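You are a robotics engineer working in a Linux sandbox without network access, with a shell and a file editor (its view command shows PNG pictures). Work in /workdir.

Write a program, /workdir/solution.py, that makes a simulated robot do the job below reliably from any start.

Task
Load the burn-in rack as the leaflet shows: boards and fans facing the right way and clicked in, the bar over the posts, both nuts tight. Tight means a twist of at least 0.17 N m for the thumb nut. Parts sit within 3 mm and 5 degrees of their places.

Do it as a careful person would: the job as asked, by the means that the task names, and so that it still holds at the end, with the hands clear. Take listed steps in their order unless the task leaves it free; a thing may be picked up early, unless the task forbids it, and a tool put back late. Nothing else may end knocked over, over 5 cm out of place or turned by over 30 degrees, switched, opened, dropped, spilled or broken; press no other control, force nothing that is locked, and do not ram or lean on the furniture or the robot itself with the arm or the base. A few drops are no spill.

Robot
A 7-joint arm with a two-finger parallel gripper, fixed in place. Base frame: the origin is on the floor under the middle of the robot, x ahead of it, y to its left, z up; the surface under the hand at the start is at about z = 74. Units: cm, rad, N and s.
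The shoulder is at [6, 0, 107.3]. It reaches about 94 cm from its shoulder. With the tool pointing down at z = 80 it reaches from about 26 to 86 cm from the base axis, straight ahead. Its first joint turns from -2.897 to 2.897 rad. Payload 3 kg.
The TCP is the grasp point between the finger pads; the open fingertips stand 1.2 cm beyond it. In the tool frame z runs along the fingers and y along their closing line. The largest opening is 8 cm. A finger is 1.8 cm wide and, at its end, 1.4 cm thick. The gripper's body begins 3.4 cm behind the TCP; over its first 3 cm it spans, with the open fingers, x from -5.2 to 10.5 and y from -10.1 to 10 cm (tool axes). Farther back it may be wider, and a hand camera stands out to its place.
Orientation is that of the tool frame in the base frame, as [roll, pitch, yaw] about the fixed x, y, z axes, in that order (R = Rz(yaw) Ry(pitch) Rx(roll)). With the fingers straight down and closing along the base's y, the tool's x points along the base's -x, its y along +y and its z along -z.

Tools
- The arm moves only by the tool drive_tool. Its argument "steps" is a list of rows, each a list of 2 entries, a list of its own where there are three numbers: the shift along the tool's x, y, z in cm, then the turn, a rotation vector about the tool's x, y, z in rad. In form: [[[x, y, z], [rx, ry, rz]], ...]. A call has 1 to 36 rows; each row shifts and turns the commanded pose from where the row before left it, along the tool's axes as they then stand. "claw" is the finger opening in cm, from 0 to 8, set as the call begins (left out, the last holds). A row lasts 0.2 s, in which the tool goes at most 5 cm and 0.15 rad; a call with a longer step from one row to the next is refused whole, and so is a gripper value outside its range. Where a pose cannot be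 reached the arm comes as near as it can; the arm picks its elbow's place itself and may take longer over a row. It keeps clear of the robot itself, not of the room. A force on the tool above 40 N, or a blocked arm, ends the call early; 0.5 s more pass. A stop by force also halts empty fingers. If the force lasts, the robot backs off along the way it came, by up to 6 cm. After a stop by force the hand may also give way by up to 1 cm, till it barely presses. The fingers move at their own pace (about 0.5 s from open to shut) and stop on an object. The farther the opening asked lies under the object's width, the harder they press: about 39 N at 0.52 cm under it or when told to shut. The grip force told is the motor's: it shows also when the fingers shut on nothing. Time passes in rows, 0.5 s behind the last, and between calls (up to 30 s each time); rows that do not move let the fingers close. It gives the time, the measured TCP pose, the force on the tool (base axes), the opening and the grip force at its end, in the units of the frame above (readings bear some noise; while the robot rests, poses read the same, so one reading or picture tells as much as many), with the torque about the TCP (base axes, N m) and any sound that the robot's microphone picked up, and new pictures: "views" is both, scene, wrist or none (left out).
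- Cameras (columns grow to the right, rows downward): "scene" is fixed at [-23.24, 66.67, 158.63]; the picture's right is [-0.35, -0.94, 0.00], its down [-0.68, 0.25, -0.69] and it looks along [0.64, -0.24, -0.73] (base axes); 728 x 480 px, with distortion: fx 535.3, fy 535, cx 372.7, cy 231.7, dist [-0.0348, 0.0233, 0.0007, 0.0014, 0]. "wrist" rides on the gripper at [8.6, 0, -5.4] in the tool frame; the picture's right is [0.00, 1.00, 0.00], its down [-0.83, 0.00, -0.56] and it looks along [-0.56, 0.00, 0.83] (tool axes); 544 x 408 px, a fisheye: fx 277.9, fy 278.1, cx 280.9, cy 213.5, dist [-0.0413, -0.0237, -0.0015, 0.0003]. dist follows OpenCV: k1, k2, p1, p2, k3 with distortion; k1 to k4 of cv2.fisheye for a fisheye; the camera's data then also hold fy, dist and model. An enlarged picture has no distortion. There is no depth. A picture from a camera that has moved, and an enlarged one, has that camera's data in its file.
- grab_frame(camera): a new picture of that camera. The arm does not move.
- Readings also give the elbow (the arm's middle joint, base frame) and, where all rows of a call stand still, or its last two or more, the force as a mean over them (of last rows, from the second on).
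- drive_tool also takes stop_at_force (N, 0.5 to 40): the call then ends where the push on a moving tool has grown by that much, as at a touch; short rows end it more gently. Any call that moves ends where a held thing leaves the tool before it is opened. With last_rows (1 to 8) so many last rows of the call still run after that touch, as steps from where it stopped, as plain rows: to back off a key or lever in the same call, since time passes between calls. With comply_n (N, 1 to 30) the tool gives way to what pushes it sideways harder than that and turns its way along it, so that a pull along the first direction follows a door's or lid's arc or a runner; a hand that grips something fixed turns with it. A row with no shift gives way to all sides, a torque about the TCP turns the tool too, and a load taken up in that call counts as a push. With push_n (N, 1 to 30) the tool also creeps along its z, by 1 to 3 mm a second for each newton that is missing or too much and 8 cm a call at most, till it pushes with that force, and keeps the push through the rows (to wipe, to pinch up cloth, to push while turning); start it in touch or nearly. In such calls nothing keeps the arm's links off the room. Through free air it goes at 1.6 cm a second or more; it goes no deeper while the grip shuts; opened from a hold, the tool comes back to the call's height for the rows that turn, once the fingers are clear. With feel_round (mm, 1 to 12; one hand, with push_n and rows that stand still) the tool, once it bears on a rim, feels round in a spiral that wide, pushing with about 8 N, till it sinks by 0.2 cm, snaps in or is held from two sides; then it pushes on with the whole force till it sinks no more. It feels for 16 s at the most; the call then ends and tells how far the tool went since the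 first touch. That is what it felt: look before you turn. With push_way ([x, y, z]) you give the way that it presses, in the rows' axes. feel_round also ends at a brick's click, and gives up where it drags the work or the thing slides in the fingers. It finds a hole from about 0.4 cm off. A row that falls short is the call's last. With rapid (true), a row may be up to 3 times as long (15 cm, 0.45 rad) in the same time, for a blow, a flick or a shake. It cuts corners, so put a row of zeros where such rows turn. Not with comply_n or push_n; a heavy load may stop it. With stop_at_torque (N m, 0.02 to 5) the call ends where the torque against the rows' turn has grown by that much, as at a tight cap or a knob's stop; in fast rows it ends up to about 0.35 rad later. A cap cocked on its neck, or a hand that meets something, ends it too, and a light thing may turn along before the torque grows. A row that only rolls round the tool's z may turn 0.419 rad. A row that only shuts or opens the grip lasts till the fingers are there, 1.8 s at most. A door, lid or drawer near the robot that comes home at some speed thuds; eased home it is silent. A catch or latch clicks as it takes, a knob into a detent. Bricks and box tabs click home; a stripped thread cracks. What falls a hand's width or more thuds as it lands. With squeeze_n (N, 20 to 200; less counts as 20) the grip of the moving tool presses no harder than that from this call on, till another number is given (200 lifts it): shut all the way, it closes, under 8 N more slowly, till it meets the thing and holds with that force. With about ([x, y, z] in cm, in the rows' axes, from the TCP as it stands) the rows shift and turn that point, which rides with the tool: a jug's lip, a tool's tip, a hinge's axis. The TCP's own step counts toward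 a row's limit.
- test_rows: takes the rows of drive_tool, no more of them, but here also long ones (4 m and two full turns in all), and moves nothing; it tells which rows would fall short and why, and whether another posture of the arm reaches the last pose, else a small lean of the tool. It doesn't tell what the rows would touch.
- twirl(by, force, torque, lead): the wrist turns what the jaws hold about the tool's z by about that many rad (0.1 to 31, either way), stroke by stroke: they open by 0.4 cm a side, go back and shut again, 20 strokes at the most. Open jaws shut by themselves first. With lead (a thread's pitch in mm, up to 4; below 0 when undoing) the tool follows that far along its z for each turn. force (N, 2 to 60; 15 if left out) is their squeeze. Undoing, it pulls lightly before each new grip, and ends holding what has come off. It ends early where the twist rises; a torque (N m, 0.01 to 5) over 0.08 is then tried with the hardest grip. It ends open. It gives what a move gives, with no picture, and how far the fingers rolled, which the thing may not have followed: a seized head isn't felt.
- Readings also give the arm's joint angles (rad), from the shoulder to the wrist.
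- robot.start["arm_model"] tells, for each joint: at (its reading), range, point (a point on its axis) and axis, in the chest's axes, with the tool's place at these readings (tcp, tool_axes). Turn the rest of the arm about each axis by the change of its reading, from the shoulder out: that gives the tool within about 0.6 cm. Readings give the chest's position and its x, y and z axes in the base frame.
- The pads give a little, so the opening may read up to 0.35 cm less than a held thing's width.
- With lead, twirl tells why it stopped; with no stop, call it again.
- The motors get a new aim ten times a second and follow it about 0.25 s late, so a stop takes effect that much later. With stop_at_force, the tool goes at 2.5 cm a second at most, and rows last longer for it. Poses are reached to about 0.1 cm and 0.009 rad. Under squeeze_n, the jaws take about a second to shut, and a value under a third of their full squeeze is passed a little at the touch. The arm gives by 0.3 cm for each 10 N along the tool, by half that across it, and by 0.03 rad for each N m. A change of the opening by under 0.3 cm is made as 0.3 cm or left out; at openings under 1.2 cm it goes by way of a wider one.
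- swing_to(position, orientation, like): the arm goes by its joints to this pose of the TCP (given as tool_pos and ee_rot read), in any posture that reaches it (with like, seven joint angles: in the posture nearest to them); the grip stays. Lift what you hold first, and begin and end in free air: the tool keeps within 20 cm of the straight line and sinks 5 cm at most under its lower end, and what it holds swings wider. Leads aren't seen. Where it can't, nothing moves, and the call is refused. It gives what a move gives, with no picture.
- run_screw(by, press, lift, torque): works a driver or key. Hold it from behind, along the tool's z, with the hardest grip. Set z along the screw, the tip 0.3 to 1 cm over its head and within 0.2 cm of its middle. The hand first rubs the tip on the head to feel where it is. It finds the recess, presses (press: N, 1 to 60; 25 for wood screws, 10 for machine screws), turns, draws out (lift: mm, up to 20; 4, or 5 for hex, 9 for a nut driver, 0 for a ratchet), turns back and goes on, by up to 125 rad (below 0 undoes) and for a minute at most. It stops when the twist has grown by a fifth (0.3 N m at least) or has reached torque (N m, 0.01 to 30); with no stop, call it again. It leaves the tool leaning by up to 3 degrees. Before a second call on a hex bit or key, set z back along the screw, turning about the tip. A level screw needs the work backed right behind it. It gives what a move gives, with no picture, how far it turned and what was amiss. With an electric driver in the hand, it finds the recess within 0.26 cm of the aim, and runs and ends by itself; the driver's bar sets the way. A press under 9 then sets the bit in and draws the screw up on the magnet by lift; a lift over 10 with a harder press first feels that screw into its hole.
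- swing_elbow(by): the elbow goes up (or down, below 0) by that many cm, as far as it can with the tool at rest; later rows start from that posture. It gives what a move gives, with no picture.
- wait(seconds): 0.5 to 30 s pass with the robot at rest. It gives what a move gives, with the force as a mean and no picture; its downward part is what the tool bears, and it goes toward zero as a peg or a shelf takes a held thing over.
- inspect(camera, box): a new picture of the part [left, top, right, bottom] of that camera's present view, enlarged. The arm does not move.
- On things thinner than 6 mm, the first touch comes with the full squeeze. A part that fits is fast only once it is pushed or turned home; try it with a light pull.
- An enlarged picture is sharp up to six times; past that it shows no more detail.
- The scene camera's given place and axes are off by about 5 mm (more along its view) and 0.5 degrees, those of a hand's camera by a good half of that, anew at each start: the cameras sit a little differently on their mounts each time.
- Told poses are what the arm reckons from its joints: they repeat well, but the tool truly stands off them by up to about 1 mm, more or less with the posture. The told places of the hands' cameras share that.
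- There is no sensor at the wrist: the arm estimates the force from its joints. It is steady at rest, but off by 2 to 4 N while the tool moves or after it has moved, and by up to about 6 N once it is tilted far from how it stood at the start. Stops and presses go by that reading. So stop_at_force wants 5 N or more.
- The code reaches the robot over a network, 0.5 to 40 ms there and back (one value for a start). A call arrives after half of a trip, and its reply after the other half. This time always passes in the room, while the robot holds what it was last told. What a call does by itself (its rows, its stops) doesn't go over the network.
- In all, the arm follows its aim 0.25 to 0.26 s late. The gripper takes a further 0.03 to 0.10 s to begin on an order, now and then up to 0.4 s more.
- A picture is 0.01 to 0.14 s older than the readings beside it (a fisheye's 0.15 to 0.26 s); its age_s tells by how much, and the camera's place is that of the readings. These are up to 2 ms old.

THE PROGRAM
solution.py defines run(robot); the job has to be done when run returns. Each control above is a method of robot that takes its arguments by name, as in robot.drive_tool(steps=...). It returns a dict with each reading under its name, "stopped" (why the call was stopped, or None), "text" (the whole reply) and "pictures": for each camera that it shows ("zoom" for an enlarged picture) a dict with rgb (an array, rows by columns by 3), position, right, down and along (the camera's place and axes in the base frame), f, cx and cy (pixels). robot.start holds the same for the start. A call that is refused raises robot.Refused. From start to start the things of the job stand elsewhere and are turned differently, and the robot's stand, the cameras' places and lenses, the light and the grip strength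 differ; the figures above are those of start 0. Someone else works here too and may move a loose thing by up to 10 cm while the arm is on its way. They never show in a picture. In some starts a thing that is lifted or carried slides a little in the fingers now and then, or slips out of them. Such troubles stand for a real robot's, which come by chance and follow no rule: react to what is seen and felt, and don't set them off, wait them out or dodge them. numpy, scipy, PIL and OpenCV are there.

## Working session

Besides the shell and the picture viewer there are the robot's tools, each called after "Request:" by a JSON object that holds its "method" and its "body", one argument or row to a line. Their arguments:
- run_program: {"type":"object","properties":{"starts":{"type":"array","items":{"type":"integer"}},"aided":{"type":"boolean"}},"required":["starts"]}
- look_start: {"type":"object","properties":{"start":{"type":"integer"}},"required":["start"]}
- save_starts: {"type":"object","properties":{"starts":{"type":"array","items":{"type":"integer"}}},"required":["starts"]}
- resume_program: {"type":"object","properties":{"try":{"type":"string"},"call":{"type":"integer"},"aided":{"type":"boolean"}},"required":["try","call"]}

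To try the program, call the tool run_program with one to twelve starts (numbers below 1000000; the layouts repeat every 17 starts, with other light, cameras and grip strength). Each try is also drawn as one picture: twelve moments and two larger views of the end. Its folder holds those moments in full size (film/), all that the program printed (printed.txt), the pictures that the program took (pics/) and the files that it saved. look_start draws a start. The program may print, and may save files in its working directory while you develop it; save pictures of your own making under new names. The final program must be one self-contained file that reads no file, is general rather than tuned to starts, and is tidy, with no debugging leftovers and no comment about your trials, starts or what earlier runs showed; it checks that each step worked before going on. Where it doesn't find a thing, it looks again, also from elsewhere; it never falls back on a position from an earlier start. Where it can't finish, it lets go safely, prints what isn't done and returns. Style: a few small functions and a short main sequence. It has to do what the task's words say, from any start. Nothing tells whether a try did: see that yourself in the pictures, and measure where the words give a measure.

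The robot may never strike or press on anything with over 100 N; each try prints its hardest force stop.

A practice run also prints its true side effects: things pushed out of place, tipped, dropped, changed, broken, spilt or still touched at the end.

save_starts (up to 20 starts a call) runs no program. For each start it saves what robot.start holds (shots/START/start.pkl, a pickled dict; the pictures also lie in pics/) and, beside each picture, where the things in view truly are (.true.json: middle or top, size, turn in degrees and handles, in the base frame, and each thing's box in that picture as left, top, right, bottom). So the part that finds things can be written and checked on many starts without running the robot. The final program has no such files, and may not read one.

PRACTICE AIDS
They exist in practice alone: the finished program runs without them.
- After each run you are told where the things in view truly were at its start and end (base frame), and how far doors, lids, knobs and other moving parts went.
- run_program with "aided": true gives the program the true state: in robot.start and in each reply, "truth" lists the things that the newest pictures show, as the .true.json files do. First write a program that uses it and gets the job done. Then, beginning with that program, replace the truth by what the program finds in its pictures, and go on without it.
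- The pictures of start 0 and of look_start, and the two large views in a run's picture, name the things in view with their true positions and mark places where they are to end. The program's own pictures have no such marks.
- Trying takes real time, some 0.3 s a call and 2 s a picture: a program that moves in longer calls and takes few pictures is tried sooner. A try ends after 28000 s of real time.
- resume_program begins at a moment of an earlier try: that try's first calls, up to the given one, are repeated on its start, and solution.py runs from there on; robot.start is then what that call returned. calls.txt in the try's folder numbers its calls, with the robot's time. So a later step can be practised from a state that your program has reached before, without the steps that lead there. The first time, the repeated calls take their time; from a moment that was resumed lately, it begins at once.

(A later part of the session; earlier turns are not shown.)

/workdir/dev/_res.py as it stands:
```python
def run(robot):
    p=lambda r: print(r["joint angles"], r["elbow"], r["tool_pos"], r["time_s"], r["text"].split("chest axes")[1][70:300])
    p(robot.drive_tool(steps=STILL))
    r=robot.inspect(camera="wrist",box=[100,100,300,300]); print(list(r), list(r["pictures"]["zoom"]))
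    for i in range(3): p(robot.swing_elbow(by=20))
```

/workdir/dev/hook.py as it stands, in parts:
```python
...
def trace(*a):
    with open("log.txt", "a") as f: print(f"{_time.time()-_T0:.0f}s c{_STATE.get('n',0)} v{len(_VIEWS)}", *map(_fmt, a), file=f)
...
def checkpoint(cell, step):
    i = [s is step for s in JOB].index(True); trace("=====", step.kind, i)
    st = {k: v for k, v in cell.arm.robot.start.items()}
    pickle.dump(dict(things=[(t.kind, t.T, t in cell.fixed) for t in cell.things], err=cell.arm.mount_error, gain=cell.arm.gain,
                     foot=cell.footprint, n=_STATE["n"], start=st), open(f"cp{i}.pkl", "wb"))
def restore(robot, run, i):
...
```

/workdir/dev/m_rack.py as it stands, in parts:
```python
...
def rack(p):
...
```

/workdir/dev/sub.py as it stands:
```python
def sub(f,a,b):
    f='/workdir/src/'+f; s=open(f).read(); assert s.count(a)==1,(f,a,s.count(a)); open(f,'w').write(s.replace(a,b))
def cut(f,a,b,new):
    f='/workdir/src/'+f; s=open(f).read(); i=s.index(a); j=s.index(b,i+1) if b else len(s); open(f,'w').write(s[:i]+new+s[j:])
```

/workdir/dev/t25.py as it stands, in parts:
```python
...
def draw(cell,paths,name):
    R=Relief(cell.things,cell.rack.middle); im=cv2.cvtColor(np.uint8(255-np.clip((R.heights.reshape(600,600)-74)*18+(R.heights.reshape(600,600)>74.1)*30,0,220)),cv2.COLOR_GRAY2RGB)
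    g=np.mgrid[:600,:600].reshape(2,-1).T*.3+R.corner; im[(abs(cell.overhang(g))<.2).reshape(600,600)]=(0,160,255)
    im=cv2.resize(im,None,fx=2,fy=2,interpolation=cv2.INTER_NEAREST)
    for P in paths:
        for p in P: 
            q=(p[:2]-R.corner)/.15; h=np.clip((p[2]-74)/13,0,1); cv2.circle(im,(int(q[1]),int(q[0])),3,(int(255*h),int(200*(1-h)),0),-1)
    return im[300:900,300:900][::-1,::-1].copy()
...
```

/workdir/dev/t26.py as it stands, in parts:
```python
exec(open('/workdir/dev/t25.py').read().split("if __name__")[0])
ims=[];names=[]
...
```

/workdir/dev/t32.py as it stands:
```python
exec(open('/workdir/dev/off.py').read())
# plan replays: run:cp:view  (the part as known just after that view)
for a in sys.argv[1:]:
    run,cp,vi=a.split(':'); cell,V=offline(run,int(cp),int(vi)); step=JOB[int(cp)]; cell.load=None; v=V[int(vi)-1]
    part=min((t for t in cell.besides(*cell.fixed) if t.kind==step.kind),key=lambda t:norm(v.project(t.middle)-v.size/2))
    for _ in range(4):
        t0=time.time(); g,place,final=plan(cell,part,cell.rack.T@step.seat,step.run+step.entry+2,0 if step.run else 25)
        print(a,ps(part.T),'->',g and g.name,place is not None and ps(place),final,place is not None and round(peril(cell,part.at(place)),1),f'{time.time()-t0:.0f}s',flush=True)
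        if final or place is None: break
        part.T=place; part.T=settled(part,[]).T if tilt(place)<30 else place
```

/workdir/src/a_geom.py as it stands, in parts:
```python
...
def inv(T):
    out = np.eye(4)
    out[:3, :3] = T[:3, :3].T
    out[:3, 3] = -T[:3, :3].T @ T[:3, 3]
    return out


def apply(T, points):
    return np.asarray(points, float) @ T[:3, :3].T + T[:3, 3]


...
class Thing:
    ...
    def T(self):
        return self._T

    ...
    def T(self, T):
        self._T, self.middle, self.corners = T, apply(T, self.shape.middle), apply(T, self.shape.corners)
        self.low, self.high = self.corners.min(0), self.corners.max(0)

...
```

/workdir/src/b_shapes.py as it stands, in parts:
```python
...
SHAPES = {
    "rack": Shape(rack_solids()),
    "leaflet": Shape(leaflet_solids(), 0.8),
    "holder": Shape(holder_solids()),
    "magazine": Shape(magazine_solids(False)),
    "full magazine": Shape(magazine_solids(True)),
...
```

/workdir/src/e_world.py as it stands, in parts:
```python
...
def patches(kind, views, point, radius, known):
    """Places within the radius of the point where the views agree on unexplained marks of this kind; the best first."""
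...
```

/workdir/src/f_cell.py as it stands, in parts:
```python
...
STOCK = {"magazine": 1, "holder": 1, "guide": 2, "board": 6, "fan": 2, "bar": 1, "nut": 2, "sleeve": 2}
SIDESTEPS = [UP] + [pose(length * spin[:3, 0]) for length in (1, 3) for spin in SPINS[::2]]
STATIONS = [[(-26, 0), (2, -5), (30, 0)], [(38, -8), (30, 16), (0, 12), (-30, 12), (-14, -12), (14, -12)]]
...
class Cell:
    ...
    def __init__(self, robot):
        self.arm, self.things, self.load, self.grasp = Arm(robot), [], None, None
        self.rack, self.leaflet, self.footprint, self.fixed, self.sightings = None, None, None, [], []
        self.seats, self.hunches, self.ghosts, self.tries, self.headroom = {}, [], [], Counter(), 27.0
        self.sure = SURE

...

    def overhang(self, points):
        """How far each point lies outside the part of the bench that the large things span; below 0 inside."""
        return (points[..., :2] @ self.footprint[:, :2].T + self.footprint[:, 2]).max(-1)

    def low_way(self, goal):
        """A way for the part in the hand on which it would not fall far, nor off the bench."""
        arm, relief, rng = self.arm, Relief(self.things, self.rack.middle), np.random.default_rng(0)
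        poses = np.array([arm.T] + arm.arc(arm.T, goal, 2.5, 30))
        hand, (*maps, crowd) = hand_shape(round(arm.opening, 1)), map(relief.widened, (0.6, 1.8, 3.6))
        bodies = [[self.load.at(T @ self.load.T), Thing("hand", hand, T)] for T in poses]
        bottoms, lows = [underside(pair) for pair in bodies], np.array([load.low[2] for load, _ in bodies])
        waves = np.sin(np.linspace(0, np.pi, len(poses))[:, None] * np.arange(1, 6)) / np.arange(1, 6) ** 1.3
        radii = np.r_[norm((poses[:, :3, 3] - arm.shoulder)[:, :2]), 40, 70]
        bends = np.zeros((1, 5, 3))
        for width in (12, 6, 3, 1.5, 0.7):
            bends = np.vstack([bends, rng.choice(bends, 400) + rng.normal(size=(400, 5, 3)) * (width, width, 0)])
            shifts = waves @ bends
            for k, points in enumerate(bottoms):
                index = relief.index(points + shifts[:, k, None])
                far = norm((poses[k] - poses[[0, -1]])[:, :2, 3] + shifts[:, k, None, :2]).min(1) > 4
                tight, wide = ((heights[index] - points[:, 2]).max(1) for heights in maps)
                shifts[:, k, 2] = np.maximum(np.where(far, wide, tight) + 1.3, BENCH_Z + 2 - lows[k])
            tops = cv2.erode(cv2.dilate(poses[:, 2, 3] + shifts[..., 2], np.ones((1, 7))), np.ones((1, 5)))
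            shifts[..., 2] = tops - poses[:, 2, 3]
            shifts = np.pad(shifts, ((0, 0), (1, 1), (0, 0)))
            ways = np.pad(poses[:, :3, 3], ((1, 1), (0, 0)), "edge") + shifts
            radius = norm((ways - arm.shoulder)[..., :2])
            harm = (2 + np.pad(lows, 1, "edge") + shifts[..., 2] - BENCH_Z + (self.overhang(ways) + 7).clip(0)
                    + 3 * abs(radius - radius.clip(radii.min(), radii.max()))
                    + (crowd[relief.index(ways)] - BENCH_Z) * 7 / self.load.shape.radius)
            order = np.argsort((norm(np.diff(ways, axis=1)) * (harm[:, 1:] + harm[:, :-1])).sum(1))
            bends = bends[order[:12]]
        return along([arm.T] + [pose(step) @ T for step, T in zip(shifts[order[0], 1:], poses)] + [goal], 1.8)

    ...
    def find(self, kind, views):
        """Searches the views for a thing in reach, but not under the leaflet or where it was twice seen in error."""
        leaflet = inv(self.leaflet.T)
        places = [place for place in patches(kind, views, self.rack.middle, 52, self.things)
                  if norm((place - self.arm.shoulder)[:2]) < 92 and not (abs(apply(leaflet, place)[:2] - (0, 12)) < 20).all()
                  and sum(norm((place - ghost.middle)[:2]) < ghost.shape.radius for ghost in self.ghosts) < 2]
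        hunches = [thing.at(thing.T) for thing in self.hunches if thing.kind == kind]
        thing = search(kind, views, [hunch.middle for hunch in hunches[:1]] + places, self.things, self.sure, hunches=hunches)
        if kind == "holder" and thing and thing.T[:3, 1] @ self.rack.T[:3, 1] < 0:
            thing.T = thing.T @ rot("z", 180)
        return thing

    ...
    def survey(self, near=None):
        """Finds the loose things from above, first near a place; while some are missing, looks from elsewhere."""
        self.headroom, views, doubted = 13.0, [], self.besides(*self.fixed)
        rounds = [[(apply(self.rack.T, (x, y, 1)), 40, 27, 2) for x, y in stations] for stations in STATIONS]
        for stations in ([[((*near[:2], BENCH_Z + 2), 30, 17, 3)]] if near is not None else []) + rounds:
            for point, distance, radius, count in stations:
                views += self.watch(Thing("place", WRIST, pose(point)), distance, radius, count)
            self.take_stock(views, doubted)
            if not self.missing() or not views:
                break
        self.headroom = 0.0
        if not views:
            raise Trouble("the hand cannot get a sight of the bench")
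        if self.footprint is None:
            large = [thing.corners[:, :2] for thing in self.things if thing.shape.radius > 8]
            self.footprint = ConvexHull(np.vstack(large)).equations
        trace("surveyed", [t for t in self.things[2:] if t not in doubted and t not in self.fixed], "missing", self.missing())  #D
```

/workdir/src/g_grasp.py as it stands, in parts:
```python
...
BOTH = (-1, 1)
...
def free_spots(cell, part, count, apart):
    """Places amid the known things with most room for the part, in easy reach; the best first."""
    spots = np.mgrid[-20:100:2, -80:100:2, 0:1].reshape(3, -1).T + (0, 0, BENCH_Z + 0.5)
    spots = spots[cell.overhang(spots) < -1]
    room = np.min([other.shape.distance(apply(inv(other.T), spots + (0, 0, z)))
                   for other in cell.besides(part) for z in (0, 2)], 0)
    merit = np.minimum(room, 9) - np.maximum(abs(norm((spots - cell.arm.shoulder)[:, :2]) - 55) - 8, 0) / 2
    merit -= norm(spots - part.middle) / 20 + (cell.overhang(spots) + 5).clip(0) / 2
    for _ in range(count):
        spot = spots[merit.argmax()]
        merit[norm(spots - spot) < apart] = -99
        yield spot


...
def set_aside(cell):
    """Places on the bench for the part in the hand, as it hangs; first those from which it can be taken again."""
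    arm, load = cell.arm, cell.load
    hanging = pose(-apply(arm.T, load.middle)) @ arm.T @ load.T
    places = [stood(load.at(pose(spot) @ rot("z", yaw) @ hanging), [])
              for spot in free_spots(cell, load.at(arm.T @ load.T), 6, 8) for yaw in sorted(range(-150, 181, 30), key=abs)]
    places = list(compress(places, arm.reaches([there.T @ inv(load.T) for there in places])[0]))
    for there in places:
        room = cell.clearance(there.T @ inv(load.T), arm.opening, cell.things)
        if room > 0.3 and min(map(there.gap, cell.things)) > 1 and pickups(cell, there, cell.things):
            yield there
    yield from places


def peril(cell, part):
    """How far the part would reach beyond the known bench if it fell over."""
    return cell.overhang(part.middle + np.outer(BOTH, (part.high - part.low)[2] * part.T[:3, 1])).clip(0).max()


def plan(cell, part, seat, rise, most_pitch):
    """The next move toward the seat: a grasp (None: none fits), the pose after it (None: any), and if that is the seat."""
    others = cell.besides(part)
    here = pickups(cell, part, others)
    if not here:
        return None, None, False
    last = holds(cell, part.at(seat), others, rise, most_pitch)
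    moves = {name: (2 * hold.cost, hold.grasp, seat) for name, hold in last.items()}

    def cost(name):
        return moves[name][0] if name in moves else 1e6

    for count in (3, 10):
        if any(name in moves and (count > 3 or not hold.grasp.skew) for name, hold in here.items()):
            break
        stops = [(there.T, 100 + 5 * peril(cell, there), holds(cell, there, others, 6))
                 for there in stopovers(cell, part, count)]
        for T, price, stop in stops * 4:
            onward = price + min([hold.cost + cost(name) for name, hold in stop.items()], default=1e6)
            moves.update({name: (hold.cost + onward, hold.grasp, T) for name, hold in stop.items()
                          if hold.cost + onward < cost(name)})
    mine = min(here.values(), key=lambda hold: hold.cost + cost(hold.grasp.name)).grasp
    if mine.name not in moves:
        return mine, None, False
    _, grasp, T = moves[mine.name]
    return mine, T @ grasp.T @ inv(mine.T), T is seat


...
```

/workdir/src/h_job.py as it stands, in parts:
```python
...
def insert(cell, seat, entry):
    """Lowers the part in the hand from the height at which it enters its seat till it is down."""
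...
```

View /workdir/v/a.png

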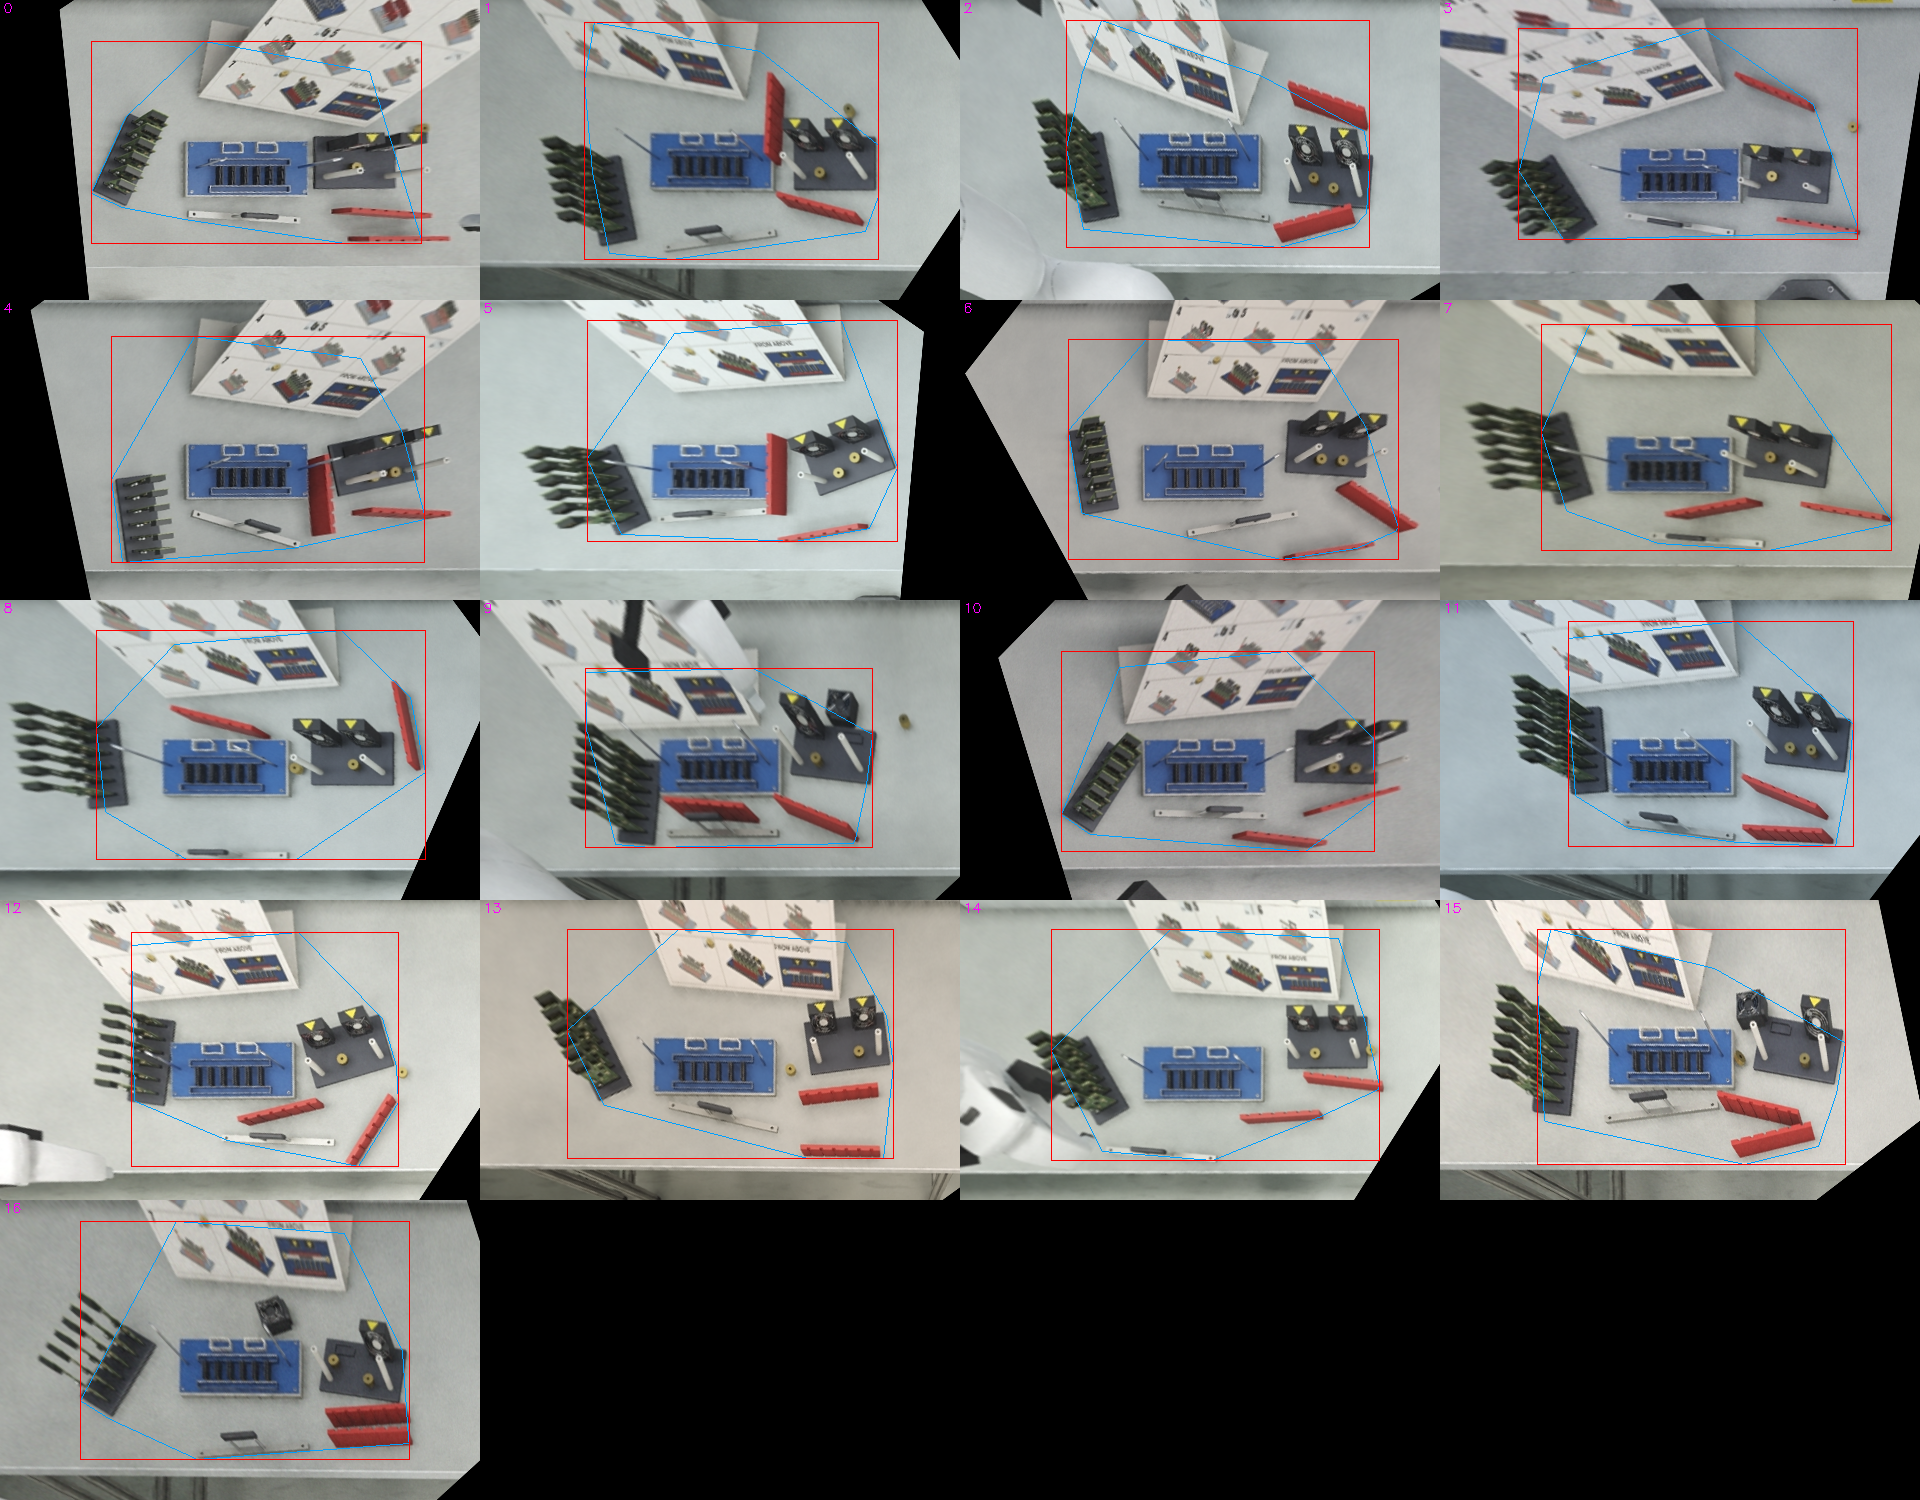

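```bash
cd /workdir && python - <<'E'
import sys; sys.path.insert(0,'dev')
from sub import *
cut('f_cell.py','    def overhang(self, points):','    def low_way','''    def overhang(self, points):
        """How far each point lies outside the working area of the bench; below 0 inside."""
        local, (low, high) = apply(inv(self.rack.T), points), self.area
        return np.maximum(low - local, local - high)[..., :2].max(-1)

''')
cut('f_cell.py','        if self.footprint is None:','        trace("surveyed"','''        if self.area is None:
            large = apply(inv(self.rack.T), np.vstack([thing.corners for thing in self.things if thing.shape.radius > 8]))
            self.area = large.min(0) - (SIDE_ROOM, 0, 0), large.max(0) + (SIDE_ROOM, 0, 0)
''')
sub('f_cell.py','self.leaflet, self.footprint, self.fixed','self.leaflet, self.area, self.fixed')
sub('f_cell.py','SIDESTEPS = ','SIDE_ROOM = 14  # The working area is what the large things span, and this much more along the bench.\nSIDESTEPS = ')
sub('f_cell.py','patches(kind, views, self.rack.middle, 52, self.things)','patches(kind, views, self.rack.middle, 60, self.things)')
cut('g_grasp.py','def peril(','def plan(','''def peril(cell, part):
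    """How far the part reaches beyond the working area, or would if it fell over."""
    fallen = part.middle + np.outer(BOTH, (part.high - part.low)[2] * part.T[:3, 1])
    return cell.overhang(np.vstack([part.corners, fallen])).clip(0).max()


''')
sub('g_grasp.py','if room > 0.3 and min(map','if room > 0.3 and peril(cell, there) < 2 and min(map')
sub('g_grasp.py','"""Places amid the known things with most room','"""Places in the working area with most room')
import re
p='/workdir/dev/off.py'; s=open(p).read()
s=re.sub(r"    return ConvexHull.*\n","    TT=[Thing(k,SHAPES[k],T) for k,T,_ in d['things']]; P=apply(inv(TT[0].T),np.vstack([t.corners for t in TT if t.shape.radius>8])); return P.min(0)-(SIDE_ROOM,0,0),P.max(0)+(SIDE_ROOM,0,0)\n",s).replace('cell.footprint','cell.area'); open(p,'w').write(s)
p='/workdir/dev/hook.py'; s=open(p).read()
s=re.sub(r"    if isinstance\(cell.footprint, list\).*\n",'''    if not isinstance(cell.area, tuple):
        P = apply(inv(cell.rack.T), np.vstack([Thing(k, SHAPES[k], T).corners for k, T, _ in pickle.load(open(f"/workdir/runs/{run}/cp0.pkl", "rb"))["things"] if SHAPES[k].radius > 8]))
        cell.area = P.min(0) - (SIDE_ROOM, 0, 0), P.max(0) + (SIDE_ROOM, 0, 0)
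''',s).replace('cell.footprint','cell.area'); open(p,'w').write(s)
p='/workdir/dev/t25.py'; s=open(p).read(); s=s.replace("cell.overhang(g)","cell.overhang(np.c_[g,np.full(len(g),74)])"); open(p,'w').write(s)
E
cat dev/t27.py | cut -c1-260; (python dev/t32.py 035_start104:1:90 035_start104:1:86 > /tmp/o1 2>&1 & python dev/t27.py 035_start102:7:111 035_start102:7:135 035_start97:7:186 > /tmp/o2 2>&1; wait); cut -c1-200 /tmp/o1; cut -c1-260 /tmp/o2 | head -30
```

```text
exec(open('/workdir/dev/off.py').read())
for a in sys.argv[1:]:
    run,cp,vi=a.split(':'); cell,V=offline(run,int(cp),int(vi)+1); v=V[int(vi)]; step=JOB[int(cp)]; cell.load=None
    part=min((t for t in cell.besides(*cell.fixed) if t.kind==step.kind),key=lambda t:norm(v.project(t.middle)-v.size/2))
    print(a,ps(part.T),'radius',norm((part.middle-cell.arm.shoulder)[:2]),cell.arm.shoulder)
    G=[g for g in grasps(part.kind) if part.T[2,:3]@g.T[:3,2]<-0.55 and abs(part.T[2,:3]@g.T[:3,1])<0.45]
    ok,wr=cell.arm.reaches([part.T@g.T for g in G]); C=Counter()
    for g,o,w in zip(G,ok,wr):
        T=part.T@g.T; gaps={t.kind+str(i):Thing('h',hand_shape(gape(g.width)),T).gap(t) for i,t in enumerate(cell.besides(part))}; gaps['bench']=cell.clearance(T,gape(g.width),[]); k=min(gaps,key=gaps.get)
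        C[(g.name[0],bool(o),k if gaps[k]<.12 else 'free')]+=1
    print(sorted(C.items()))
    P=touches(cell,part); print('touches',len(P),cell.arm.reaches(P)[0].sum() if P else 0, [(t.kind,round(float(part.gap(t)),2)) for t in cell.besides(part) if part.gap(t)<1])
035_start104:1:90 [20.63 45.63 75.46] yaw 46.0 tilt 90.5 -> (14, -1, 0) [-2.   59.9  74.59] yaw 180.0 tilt 90.0 False 6.2 24s
035_start104:1:90 [-2.   59.9  74.59] yaw 180.0 tilt 90.0 -> (10, -1, 7) [68.  -1.9 83.5] yaw 104.0 tilt 90.0 False 8.7 20s
035_start104:1:90 [68.  -1.9 83.5] yaw 104.0 tilt 90.0 -> (0, 1, 35) [ 6. 62. 74.] yaw 90.0 tilt 0.0 False 0.0 18s
035_start104:1:90 [ 6. 62. 74.] yaw 90.0 tilt 0.0 -> (0, -1, 0) [38.14 38.37 75.36] yaw -45.0 tilt 0.0 True 0.0 1s
035_start104:1:86 [31.32 43.09 75.13] yaw 134.9 tilt 96.4 -> (9, 1, -45) [-2.   59.9  74.59] yaw -0.0 tilt 90.0 False 6.2 23s
035_start104:1:86 [-2.   59.9  74.59] yaw -0.0 tilt 90.0 -> (7, -1, 7) [68.  -1.9 83.5] yaw -76.0 tilt 90.0 False 8.7 20s
035_start104:1:86 [68.  -1.9 83.5] yaw -76.0 tilt 90.0 -> (0, -1, 35) [ 6. 62. 74.] yaw -90.0 tilt 0.0 False 0.0 17s
035_start104:1:86 [ 6. 62. 74.] yaw -90.0 tilt 0.0 -> (0, -1, 0) [38.14 38.37 75.36] yaw -45.0 tilt 0.0 True 0.0 1s
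035_start102:7:111 [44.24 68.34 73.97] yaw -75.5 tilt 89.4 radius 82.91298547638738 [  5.99  -0.02 107.29]
[((0, False, 'bench'), 2), ((0, False, 'leaflet1'), 2), ((1, False, 'bench'), 3), ((1, False, 'leaflet1'), 1), ((2, False, 'bench'), 2), ((2, False, 'leaflet1'), 2), ((3, False, 'bench'), 2), ((3, False, 'leaflet1'), 12), ((7, False, 'free'), 2), ((7, False, '
touches 116 37 [('leaflet', 0.57)]
035_start102:7:135 [40.18 67.92 73.79] yaw -51.5 tilt 88.7 radius 80.63544229305907 [  5.99  -0.02 107.29]
[((0, False, 'bench'), 4), ((1, False, 'bench'), 4), ((2, False, 'bench'), 3), ((2, False, 'leaflet1'), 1), ((3, False, 'bench'), 3), ((3, False, 'leaflet1'), 11), ((7, False, 'free'), 5), ((7, False, 'leaflet1'), 1), ((8, False, 'bench'), 11), ((8, False, 'le
touches 183 43 [('rack', 0.5)]
035_start97:7:186 [ 71.24 -14.82  74.92] yaw 85.3 tilt 87.8 radius 69.64166220991379 [  6.02  -0.01 107.32]
[((0, False, 'bench'), 2), ((0, False, 'leaflet1'), 1), ((0, False, 'rack0'), 1), ((1, False, 'bench'), 2), ((1, False, 'leaflet1'), 1), ((1, False, 'rack0'), 1), ((2, False, 'bench'), 3), ((2, False, 'leaflet1'), 1), ((4, False, 'bench'), 3), ((4, False, 'lea
touches 6 3 [('rack', -0.05), ('holder', -0.14), ('fan', 0.05)]
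```

```bash
cd /workdir && ls && wc -l src/*.py && cat final.sh build.sh res.sh
```

```text
__pycache__
build.sh
dev
final.sh
mont.py
pics
res.sh
runs
shots
show.py
solution.py
src
start0
v
  164 src/a_geom.py
  142 src/b_shapes.py
  284 src/c_vision.py
  181 src/d_arm.py
  204 src/e_world.py
  291 src/f_cell.py
  223 src/g_grasp.py
  386 src/h_job.py
 1875 total
#!/bin/bash
cd /workdir; cat src/[a-y]_*.py | grep -v '#D$' > solution.py; python -m pyflakes solution.py; python -m py_compile solution.py; wc -l solution.py; grep -nE "trace\(\"|_STATE|keep_view|watchdog|checkpoint" solution.py
#!/bin/bash
# usage: build.sh [extra files]
cd /workdir; cat src/[a-y]_*.py "$@" > solution.py; python -m pyflakes solution.py 2>/dev/null; python -m py_compile solution.py; wc -l solution.py
#!/bin/bash
# res.sh run first [last]: builds a solution that goes on from a checkpoint; prints the call to resume at
cat > /workdir/dev/_res.py <<EOT
def run(robot):
    cell = restore(robot, "$1", $2)
    try:
        for step in JOB[$2:${3:-15}]:
            checkpoint(cell, step); install(cell, step)
    except Exception:
        import traceback; trace(traceback.format_exc()); print("failed")
EOT
cd /workdir; ./build.sh dev/hook.py dev/_res.py; python -c "import pickle; print('call', pickle.load(open('runs/$1/cp$2.pkl','rb'))['n'])"
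```

```bash
cd /workdir && cat src/g_grasp.py
```

```text
# ------------------------------------------------------------------ choosing grasps

# T is the hand's pose in the part's frame. A skew is a turn of the open hand about the vertical,
# which a lying part follows as the fingers close.
Grasp = namedtuple("Grasp", "name T back width cost pitch skew", defaults=[0])
Hold = namedtuple("Hold", "cost grasp")
# In a part's frame: the grasp point, the closing line, the way the fingers point and the width;
# then a price for last resorts, and the way out where that is not straight back.
Grip = namedtuple("Grip", "point closing way width price out", defaults=[0, None])
X, Y, Z = np.eye(3)
BOTH = (-1, 1)
GRIPS = {
    "guide": [Grip((x, 0, 3.2), Y, -Z, 1.18) for x in (0, -3, 3, -6, 6, -8.6, 8.6)]
    + [Grip((8.3 * a, 1.12 * b, 2.1), Z, -a * X - b * Y, 4.2) for a in BOTH for b in BOTH]
    + [Grip((x, 0.95 * b, 2.1), Z, -b * Y, 4.2) for x in (0, -4.5, 4.5) for b in BOTH]
    + [Grip((8.6 * a, 0, 1), Y, Z, 1.18, 25) for a in BOTH],
    "board": [Grip((x, -0.95, 8.1), Y, -Z, 3.9) for x in (0, -0.5, 0.6)]
    + [Grip((1.65, -0.95, 8.1), Y, -X - Z, 3.6), Grip((-0.5, -0.95, 8.1), Y, X - Z, 3.9),
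       Grip((0.6, -2.1, 8), X, Y, 1.36, 25), Grip((0.6, 0.2, 8), X, -Y, 1.36, 25),
       Grip((1.55, -0.95, 8.05), Z, -X, 1.7, 25), Grip((0.6, 0, 4), Y, -X, 5.8, 25),
       Grip((-0.7, 0, 5.1), Y, X, 5.8, 25), Grip((-0.8, 0, 2), Y, X, 5.8, 25), Grip((-0.8, 2.15, 3), Z, X, 6, 25)],
    "fan": [Grip((0, 0, 6.1), X, -Z, 5.98)] + [Grip((2 * a, 0, 5.7), Y, -a * X - Z, 2.48) for a in BOTH]
    + [Grip((0, 0.6 * a, 3.75 + 1.8 * b), X, -a * Y - b * Z, 5.98) for a in BOTH for b in BOTH]
    + [Grip((0, 0.8 * a, 3.37), Z, -a * Y, 6.75, 25) for a in BOTH],
    "sleeve": [Grip((0, 0, 6.3), Y, -Z, 1.4), Grip((1, 0, 6), Y, -X - Z, 1.4), Grip((0.85, 0, 4.7), Y, -X, 1.4),
               Grip((0.85, 0, 3.45), Z, -X, 6.9, 25)],
    "bar": [Grip((0, 0, 4.8), Y, -Z, 1.2), Grip((0, 0.4, 2.5), X, -Z, 6.8, 25, (0, 3.4, 1.6)),
            Grip((0, 0.95, 2.45), X, -Y - Z, 6.8, 25), Grip((0, 0.85, 2.8), Z, -Y, 5.6, 25)],
    "nut": [Grip((0, 0, 1.8), Y, -Z, 2.42), Grip((0.5, 0, 1.75), Y, -X - Z, 2.42), Grip((0.5, 0, -0.22), Y, Z - X, 2.42),
            Grip((0, 0, 0), Y, Z, 2.42), Grip((0.8, 0, 0.75), Z, -X, 1.5, 25)],
}
SYMMETRIES = {"bar": SPINS[::6], "nut": SPINS, "sleeve": SPINS + [shift(z=6.9) @ rot("y", 180) @ T for T in SPINS]}
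# How a part that lies can be left on the bench; where the hand cannot turn it far enough, it tips the rest of the way.
STOPS = {**RESTS, "guide": RESTS["guide"] + ON_SIDE, "board": RESTS["board"][1:],
         "bar": RESTS["bar"] + [rot("x", 16), rot("x", -16)], "nut": [UP, rot("x", 46), rot("x", 103)]}
PAD = np.mgrid[-0.5:0.6:0.25, 0:1, -0.4:0.9:0.2].reshape(3, -1).T


def fits(part, T, back, width):
    """Whether the open hand gets to this pose without touching the part, and both pads then bear on it."""
    pads = [apply(T, PAD + (0, side * (width / 2 - 0.2), 0)) for side in BOTH]
    return (all(part.shape.distance(pad).min() < 0 for pad in pads) and
            all(Thing("hand", hand_shape(gape(width)), T @ pose(k * back)).gap(part) > 0.15 for k in (0, 0.2, 0.4, 0.6)))


@lru_cache(None)
def grasps(kind):
    """All grasps of a part; those that a symmetric part does not tell apart share a name."""
    found = []
    for (i, grip), side in product(enumerate(GRIPS[kind]), BOTH):
        G, way, cost = pose(grip.point), grip.way / norm(grip.way), 2 * norm(grip.point[:2]) + grip.price
        G[:3, :3] = np.c_[np.cross(side * grip.closing, way), side * grip.closing, way]
        for pitch in (0, -7, 7, -15, 15, -25, 25, -35, 35, -45, 45):
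            T = G @ rot("y", pitch)
            back = T[:3, :3].T @ (grip.out or -5 * T[:3, 2])
            if fits(Thing(kind, SHAPES[kind], UP), T, back, grip.width):
                found += [Grasp((i, side, pitch), S @ T, pose(back), grip.width, cost, abs(pitch) if way[2] == -1 else 90)
                          for S in SYMMETRIES.get(kind, [UP])]
    return found


def gape(width, skew=0):
    """The opening that clears a part of this width; for the widest, the full one."""
    opening = (width + 2.4 * np.sin(np.radians(abs(skew)))) / np.cos(np.radians(skew)) + 0.9
    return 8.0 if opening > 7.5 else round(opening, 1)


def skewed(part, grasp, share=1.0):
    """The part as it lies once it has followed (this share of) the grasp's skew."""
    about = pose((part.T @ grasp.T)[:3, 3])
    return part.at(about @ rot("z", share * grasp.skew) @ inv(about) @ part.T)


def can_follow(part, grasp, others):
    """Whether the skewed hand gets round the part, and the part has room to turn."""
    hand = Thing("hand", hand_shape(gape(grasp.width, grasp.skew)), skewed(part, grasp).T @ grasp.T)
    return hand.gap(part) > 0.15 and all(skewed(part, grasp, share).gap(other) > min(0, part.gap(other)) - 0.15
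                                         for other in others for share in (0.5, 1))


def holds(cell, part, others, rise=3.0, most_pitch=90, skews=(0,)):
    """The best grasp of each name by which the hand can take or leave the part where it is."""
    options = [grasp._replace(skew=skew) for skew in skews for grasp in grasps(part.kind) if grasp.pitch <= most_pitch
               and part.T[2, :3] @ grasp.T[:3, 2] < -0.55 and abs(part.T[2, :3] @ grasp.T[:3, 1]) < 0.45]
    ends = [skewed(part, grasp).T @ grasp.T for grasp in options]
    ways = [way for T, grasp in zip(ends, options) for way in (T, T @ grasp.back, raised(T, rise))]
    within, wrists = cell.arm.reaches(ways) if ways else np.zeros((2, 0))
    found = {}
    for i in np.flatnonzero(within.reshape(-1, 3).all(1)):
        grasp, T = options[i], ends[i]
        cost = grasp.cost + tilt(T @ DOWN) + 150 * T[2, 1] ** 2 + abs(cell.arm.polar(T)[5] - 45) / 60
        cost += 250 * bool(grasp.skew) + abs(grasp.skew) + 15 * (cell.tries[grasp.name] // 2)
        if grasp.name in found and found[grasp.name].cost < cost:
            continue
        room = min(cell.clearance(ways[k], gape(grasp.width, grasp.skew), others, wrists[k]) for k in (3 * i, 3 * i + 1))
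        if room > 0.12 and (not grasp.skew or can_follow(part, grasp, others)):
            hidden = 1 - in_sight((ways[3 * i + 2] @ cell.arm.mount)[:3, 3], part, others)
            room = min(room, cell.clearance(T, grasp.width, others))
            hold = Hold(cost + 25 * max(0, 1 - room) + 12 * hidden, grasp)
            found[grasp.name] = min(hold, found.get(grasp.name, hold), key=lambda option: option.cost)
    return found


def pickups(cell, part, others):
    """The holds by which the part can be taken; for one that lies, skewed ones too."""
    return holds(cell, part, others, skews=(0, -20, 20, -40, 40) if 60 < tilt(part.T) < 120 else (0,))


def free_spots(cell, part, count, apart):
    """Places in the working area with most room for the part, in easy reach; the best first."""
    spots = np.mgrid[-20:100:2, -80:100:2, 0:1].reshape(3, -1).T + (0, 0, BENCH_Z + 0.5)
    spots = spots[cell.overhang(spots) < -1]
    room = np.min([other.shape.distance(apply(inv(other.T), spots + (0, 0, z)))
                   for other in cell.besides(part) for z in (0, 2)], 0)
    merit = np.minimum(room, 9) - np.maximum(abs(norm((spots - cell.arm.shoulder)[:, :2]) - 55) - 8, 0) / 2
    merit -= norm(spots - part.middle) / 20 + (cell.overhang(spots) + 5).clip(0) / 2
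    for _ in range(count):
        spot = spots[merit.argmax()]
        merit[norm(spots - spot) < apart] = -99
        yield spot


def stopovers(cell, part, count):
    """Poses in which the part can be left and taken anew: on the bench, or for a board in a free slot."""
    others = cell.besides(part)
    rests = [rest for rest in STOPS[part.kind] if rest is UP or tilt(part.T) > 40]
    places = [stood(part.at(pose(spot) @ rot("z", yaw) @ rest @ pose(-part.shape.middle)), [])
              for spot in free_spots(cell, part, count, 8) for rest in rests
              for yaw in range(0, 1 if part.kind in ROUND and rest is UP else 360, 45)]
    slots = [part.at(cell.rack.T @ shift(x, 0, SLOT_FLOOR + 0.3) @ spin)
             for x in SLOTS for spin in SPINS[::6] if part.kind == "board"]
    return ([there for there in places if all(there.gap(other) > 1.5 for other in others)]
            + [there for there in slots if all(there.gap(other) > 0.2 or other.kind in ("rack", "guide") for other in others)])


def set_aside(cell):
    """Places on the bench for the part in the hand, as it hangs; first those from which it can be taken again."""
    arm, load = cell.arm, cell.load
    hanging = pose(-apply(arm.T, load.middle)) @ arm.T @ load.T
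    places = [stood(load.at(pose(spot) @ rot("z", yaw) @ hanging), [])
              for spot in free_spots(cell, load.at(arm.T @ load.T), 6, 8) for yaw in sorted(range(-150, 181, 30), key=abs)]
    places = list(compress(places, arm.reaches([there.T @ inv(load.T) for there in places])[0]))
    for there in places:
        room = cell.clearance(there.T @ inv(load.T), arm.opening, cell.things)
        if room > 0.3 and peril(cell, there) < 2 and min(map(there.gap, cell.things)) > 1 and pickups(cell, there, cell.things):
            yield there
    yield from places


def peril(cell, part):
    """How far the part reaches beyond the working area, or would if it fell over."""
    fallen = part.middle + np.outer(BOTH, (part.high - part.low)[2] * part.T[:3, 1])
    return cell.overhang(np.vstack([part.corners, fallen])).clip(0).max()


def plan(cell, part, seat, rise, most_pitch):
    """The next move toward the seat: a grasp (None: none fits), the pose after it (None: any), and if that is the seat."""
    others = cell.besides(part)
    here = pickups(cell, part, others)
    if not here:
        return None, None, False
    last = holds(cell, part.at(seat), others, rise, most_pitch)
    moves = {name: (2 * hold.cost, hold.grasp, seat) for name, hold in last.items()}

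    def cost(name):
        return moves[name][0] if name in moves else 1e6

    for count in (3, 10):
        if any(name in moves and (count > 3 or not hold.grasp.skew) for name, hold in here.items()):
            break
        stops = [(there.T, 100 + 5 * peril(cell, there), holds(cell, there, others, 6))
                 for there in stopovers(cell, part, count)]
        for T, price, stop in stops * 4:
            onward = price + min([hold.cost + cost(name) for name, hold in stop.items()], default=1e6)
            moves.update({name: (hold.cost + onward, hold.grasp, T) for name, hold in stop.items()
                          if hold.cost + onward < cost(name)})
    mine = min(here.values(), key=lambda hold: hold.cost + cost(hold.grasp.name)).grasp
    if mine.name not in moves:
        return mine, None, False
    _, grasp, T = moves[mine.name]
    return mine, T @ grasp.T @ inv(mine.T), T is seat


def touches(cell, part):
    """Poses of the shut hand with its tips just over the part; first those that are low and near its middle."""
    points, normals, _ = part.shape.skin
    points, found = apply(part.T, points[normals @ part.T[2, :3] > 0.8]), []
    for point in points[np.argsort(norm(points - part.middle) + 2 * points[:, 2])]:
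        if len(found) < 8 and all(norm(point - other) > 0.3 * part.shape.radius for other in found):
            found.append(point)
    poses = [raised(pose(point), 1.7 + abs(pitch) / 100) @ spin @ DOWN @ rot("y", pitch)
             for pitch in (0, 20, -20, 35) for point in found for spin in SPINS]
    return [T for T in poses if all(cell.clearance(raised(T, height), 0, cell.things) > 0.1 for height in (0, 2))]


def drags(cell, part):
    """Poses of the hand that press on the part, each with a shift that draws it to a place with more room."""
    others, poses = cell.besides(part), touches(cell, part)
    least = [min(0.5, part.gap(other)) - 0.2 for other in others]
    for spot in free_spots(cell, part, 400, 2.5):
        way = (spot - part.middle) * (1, 1, 0)
        moves = [pose(k * way) for k in np.linspace(0, 1, int(norm(way)) + 2)]
        if poses and 2 < norm(way) < 26 and all(part.at(move @ part.T).gap(other) > gap
                                                for move in moves for other, gap in zip(others, least)):
            within, wrists = cell.arm.reaches([move @ T for T in poses for move in (UP, moves[-1])])
            for T, wrist, reached in zip(poses, wrists[::2], within.reshape(-1, 2).all(1)):
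                if reached and all(cell.clearance(move @ T, 0, others, apply(move, wrist)) > 0.4 for move in moves[::-2]):
                    yield T, moves[-1]
                    break


def plan_drag(cell, part):
    """A drag after which the part can be taken; failing that, another one each time."""
    options = []
    for touch, move in islice(drags(cell, part), 15):
        if pickups(cell, part.at(move @ part.T), cell.besides(part)):
            return touch, move
        options.append((touch, move))
    if not options:
        raise Trouble(f"the hand finds no way to take a {part.kind}")
    return options[cell.tries["drag"] % len(options)]
```

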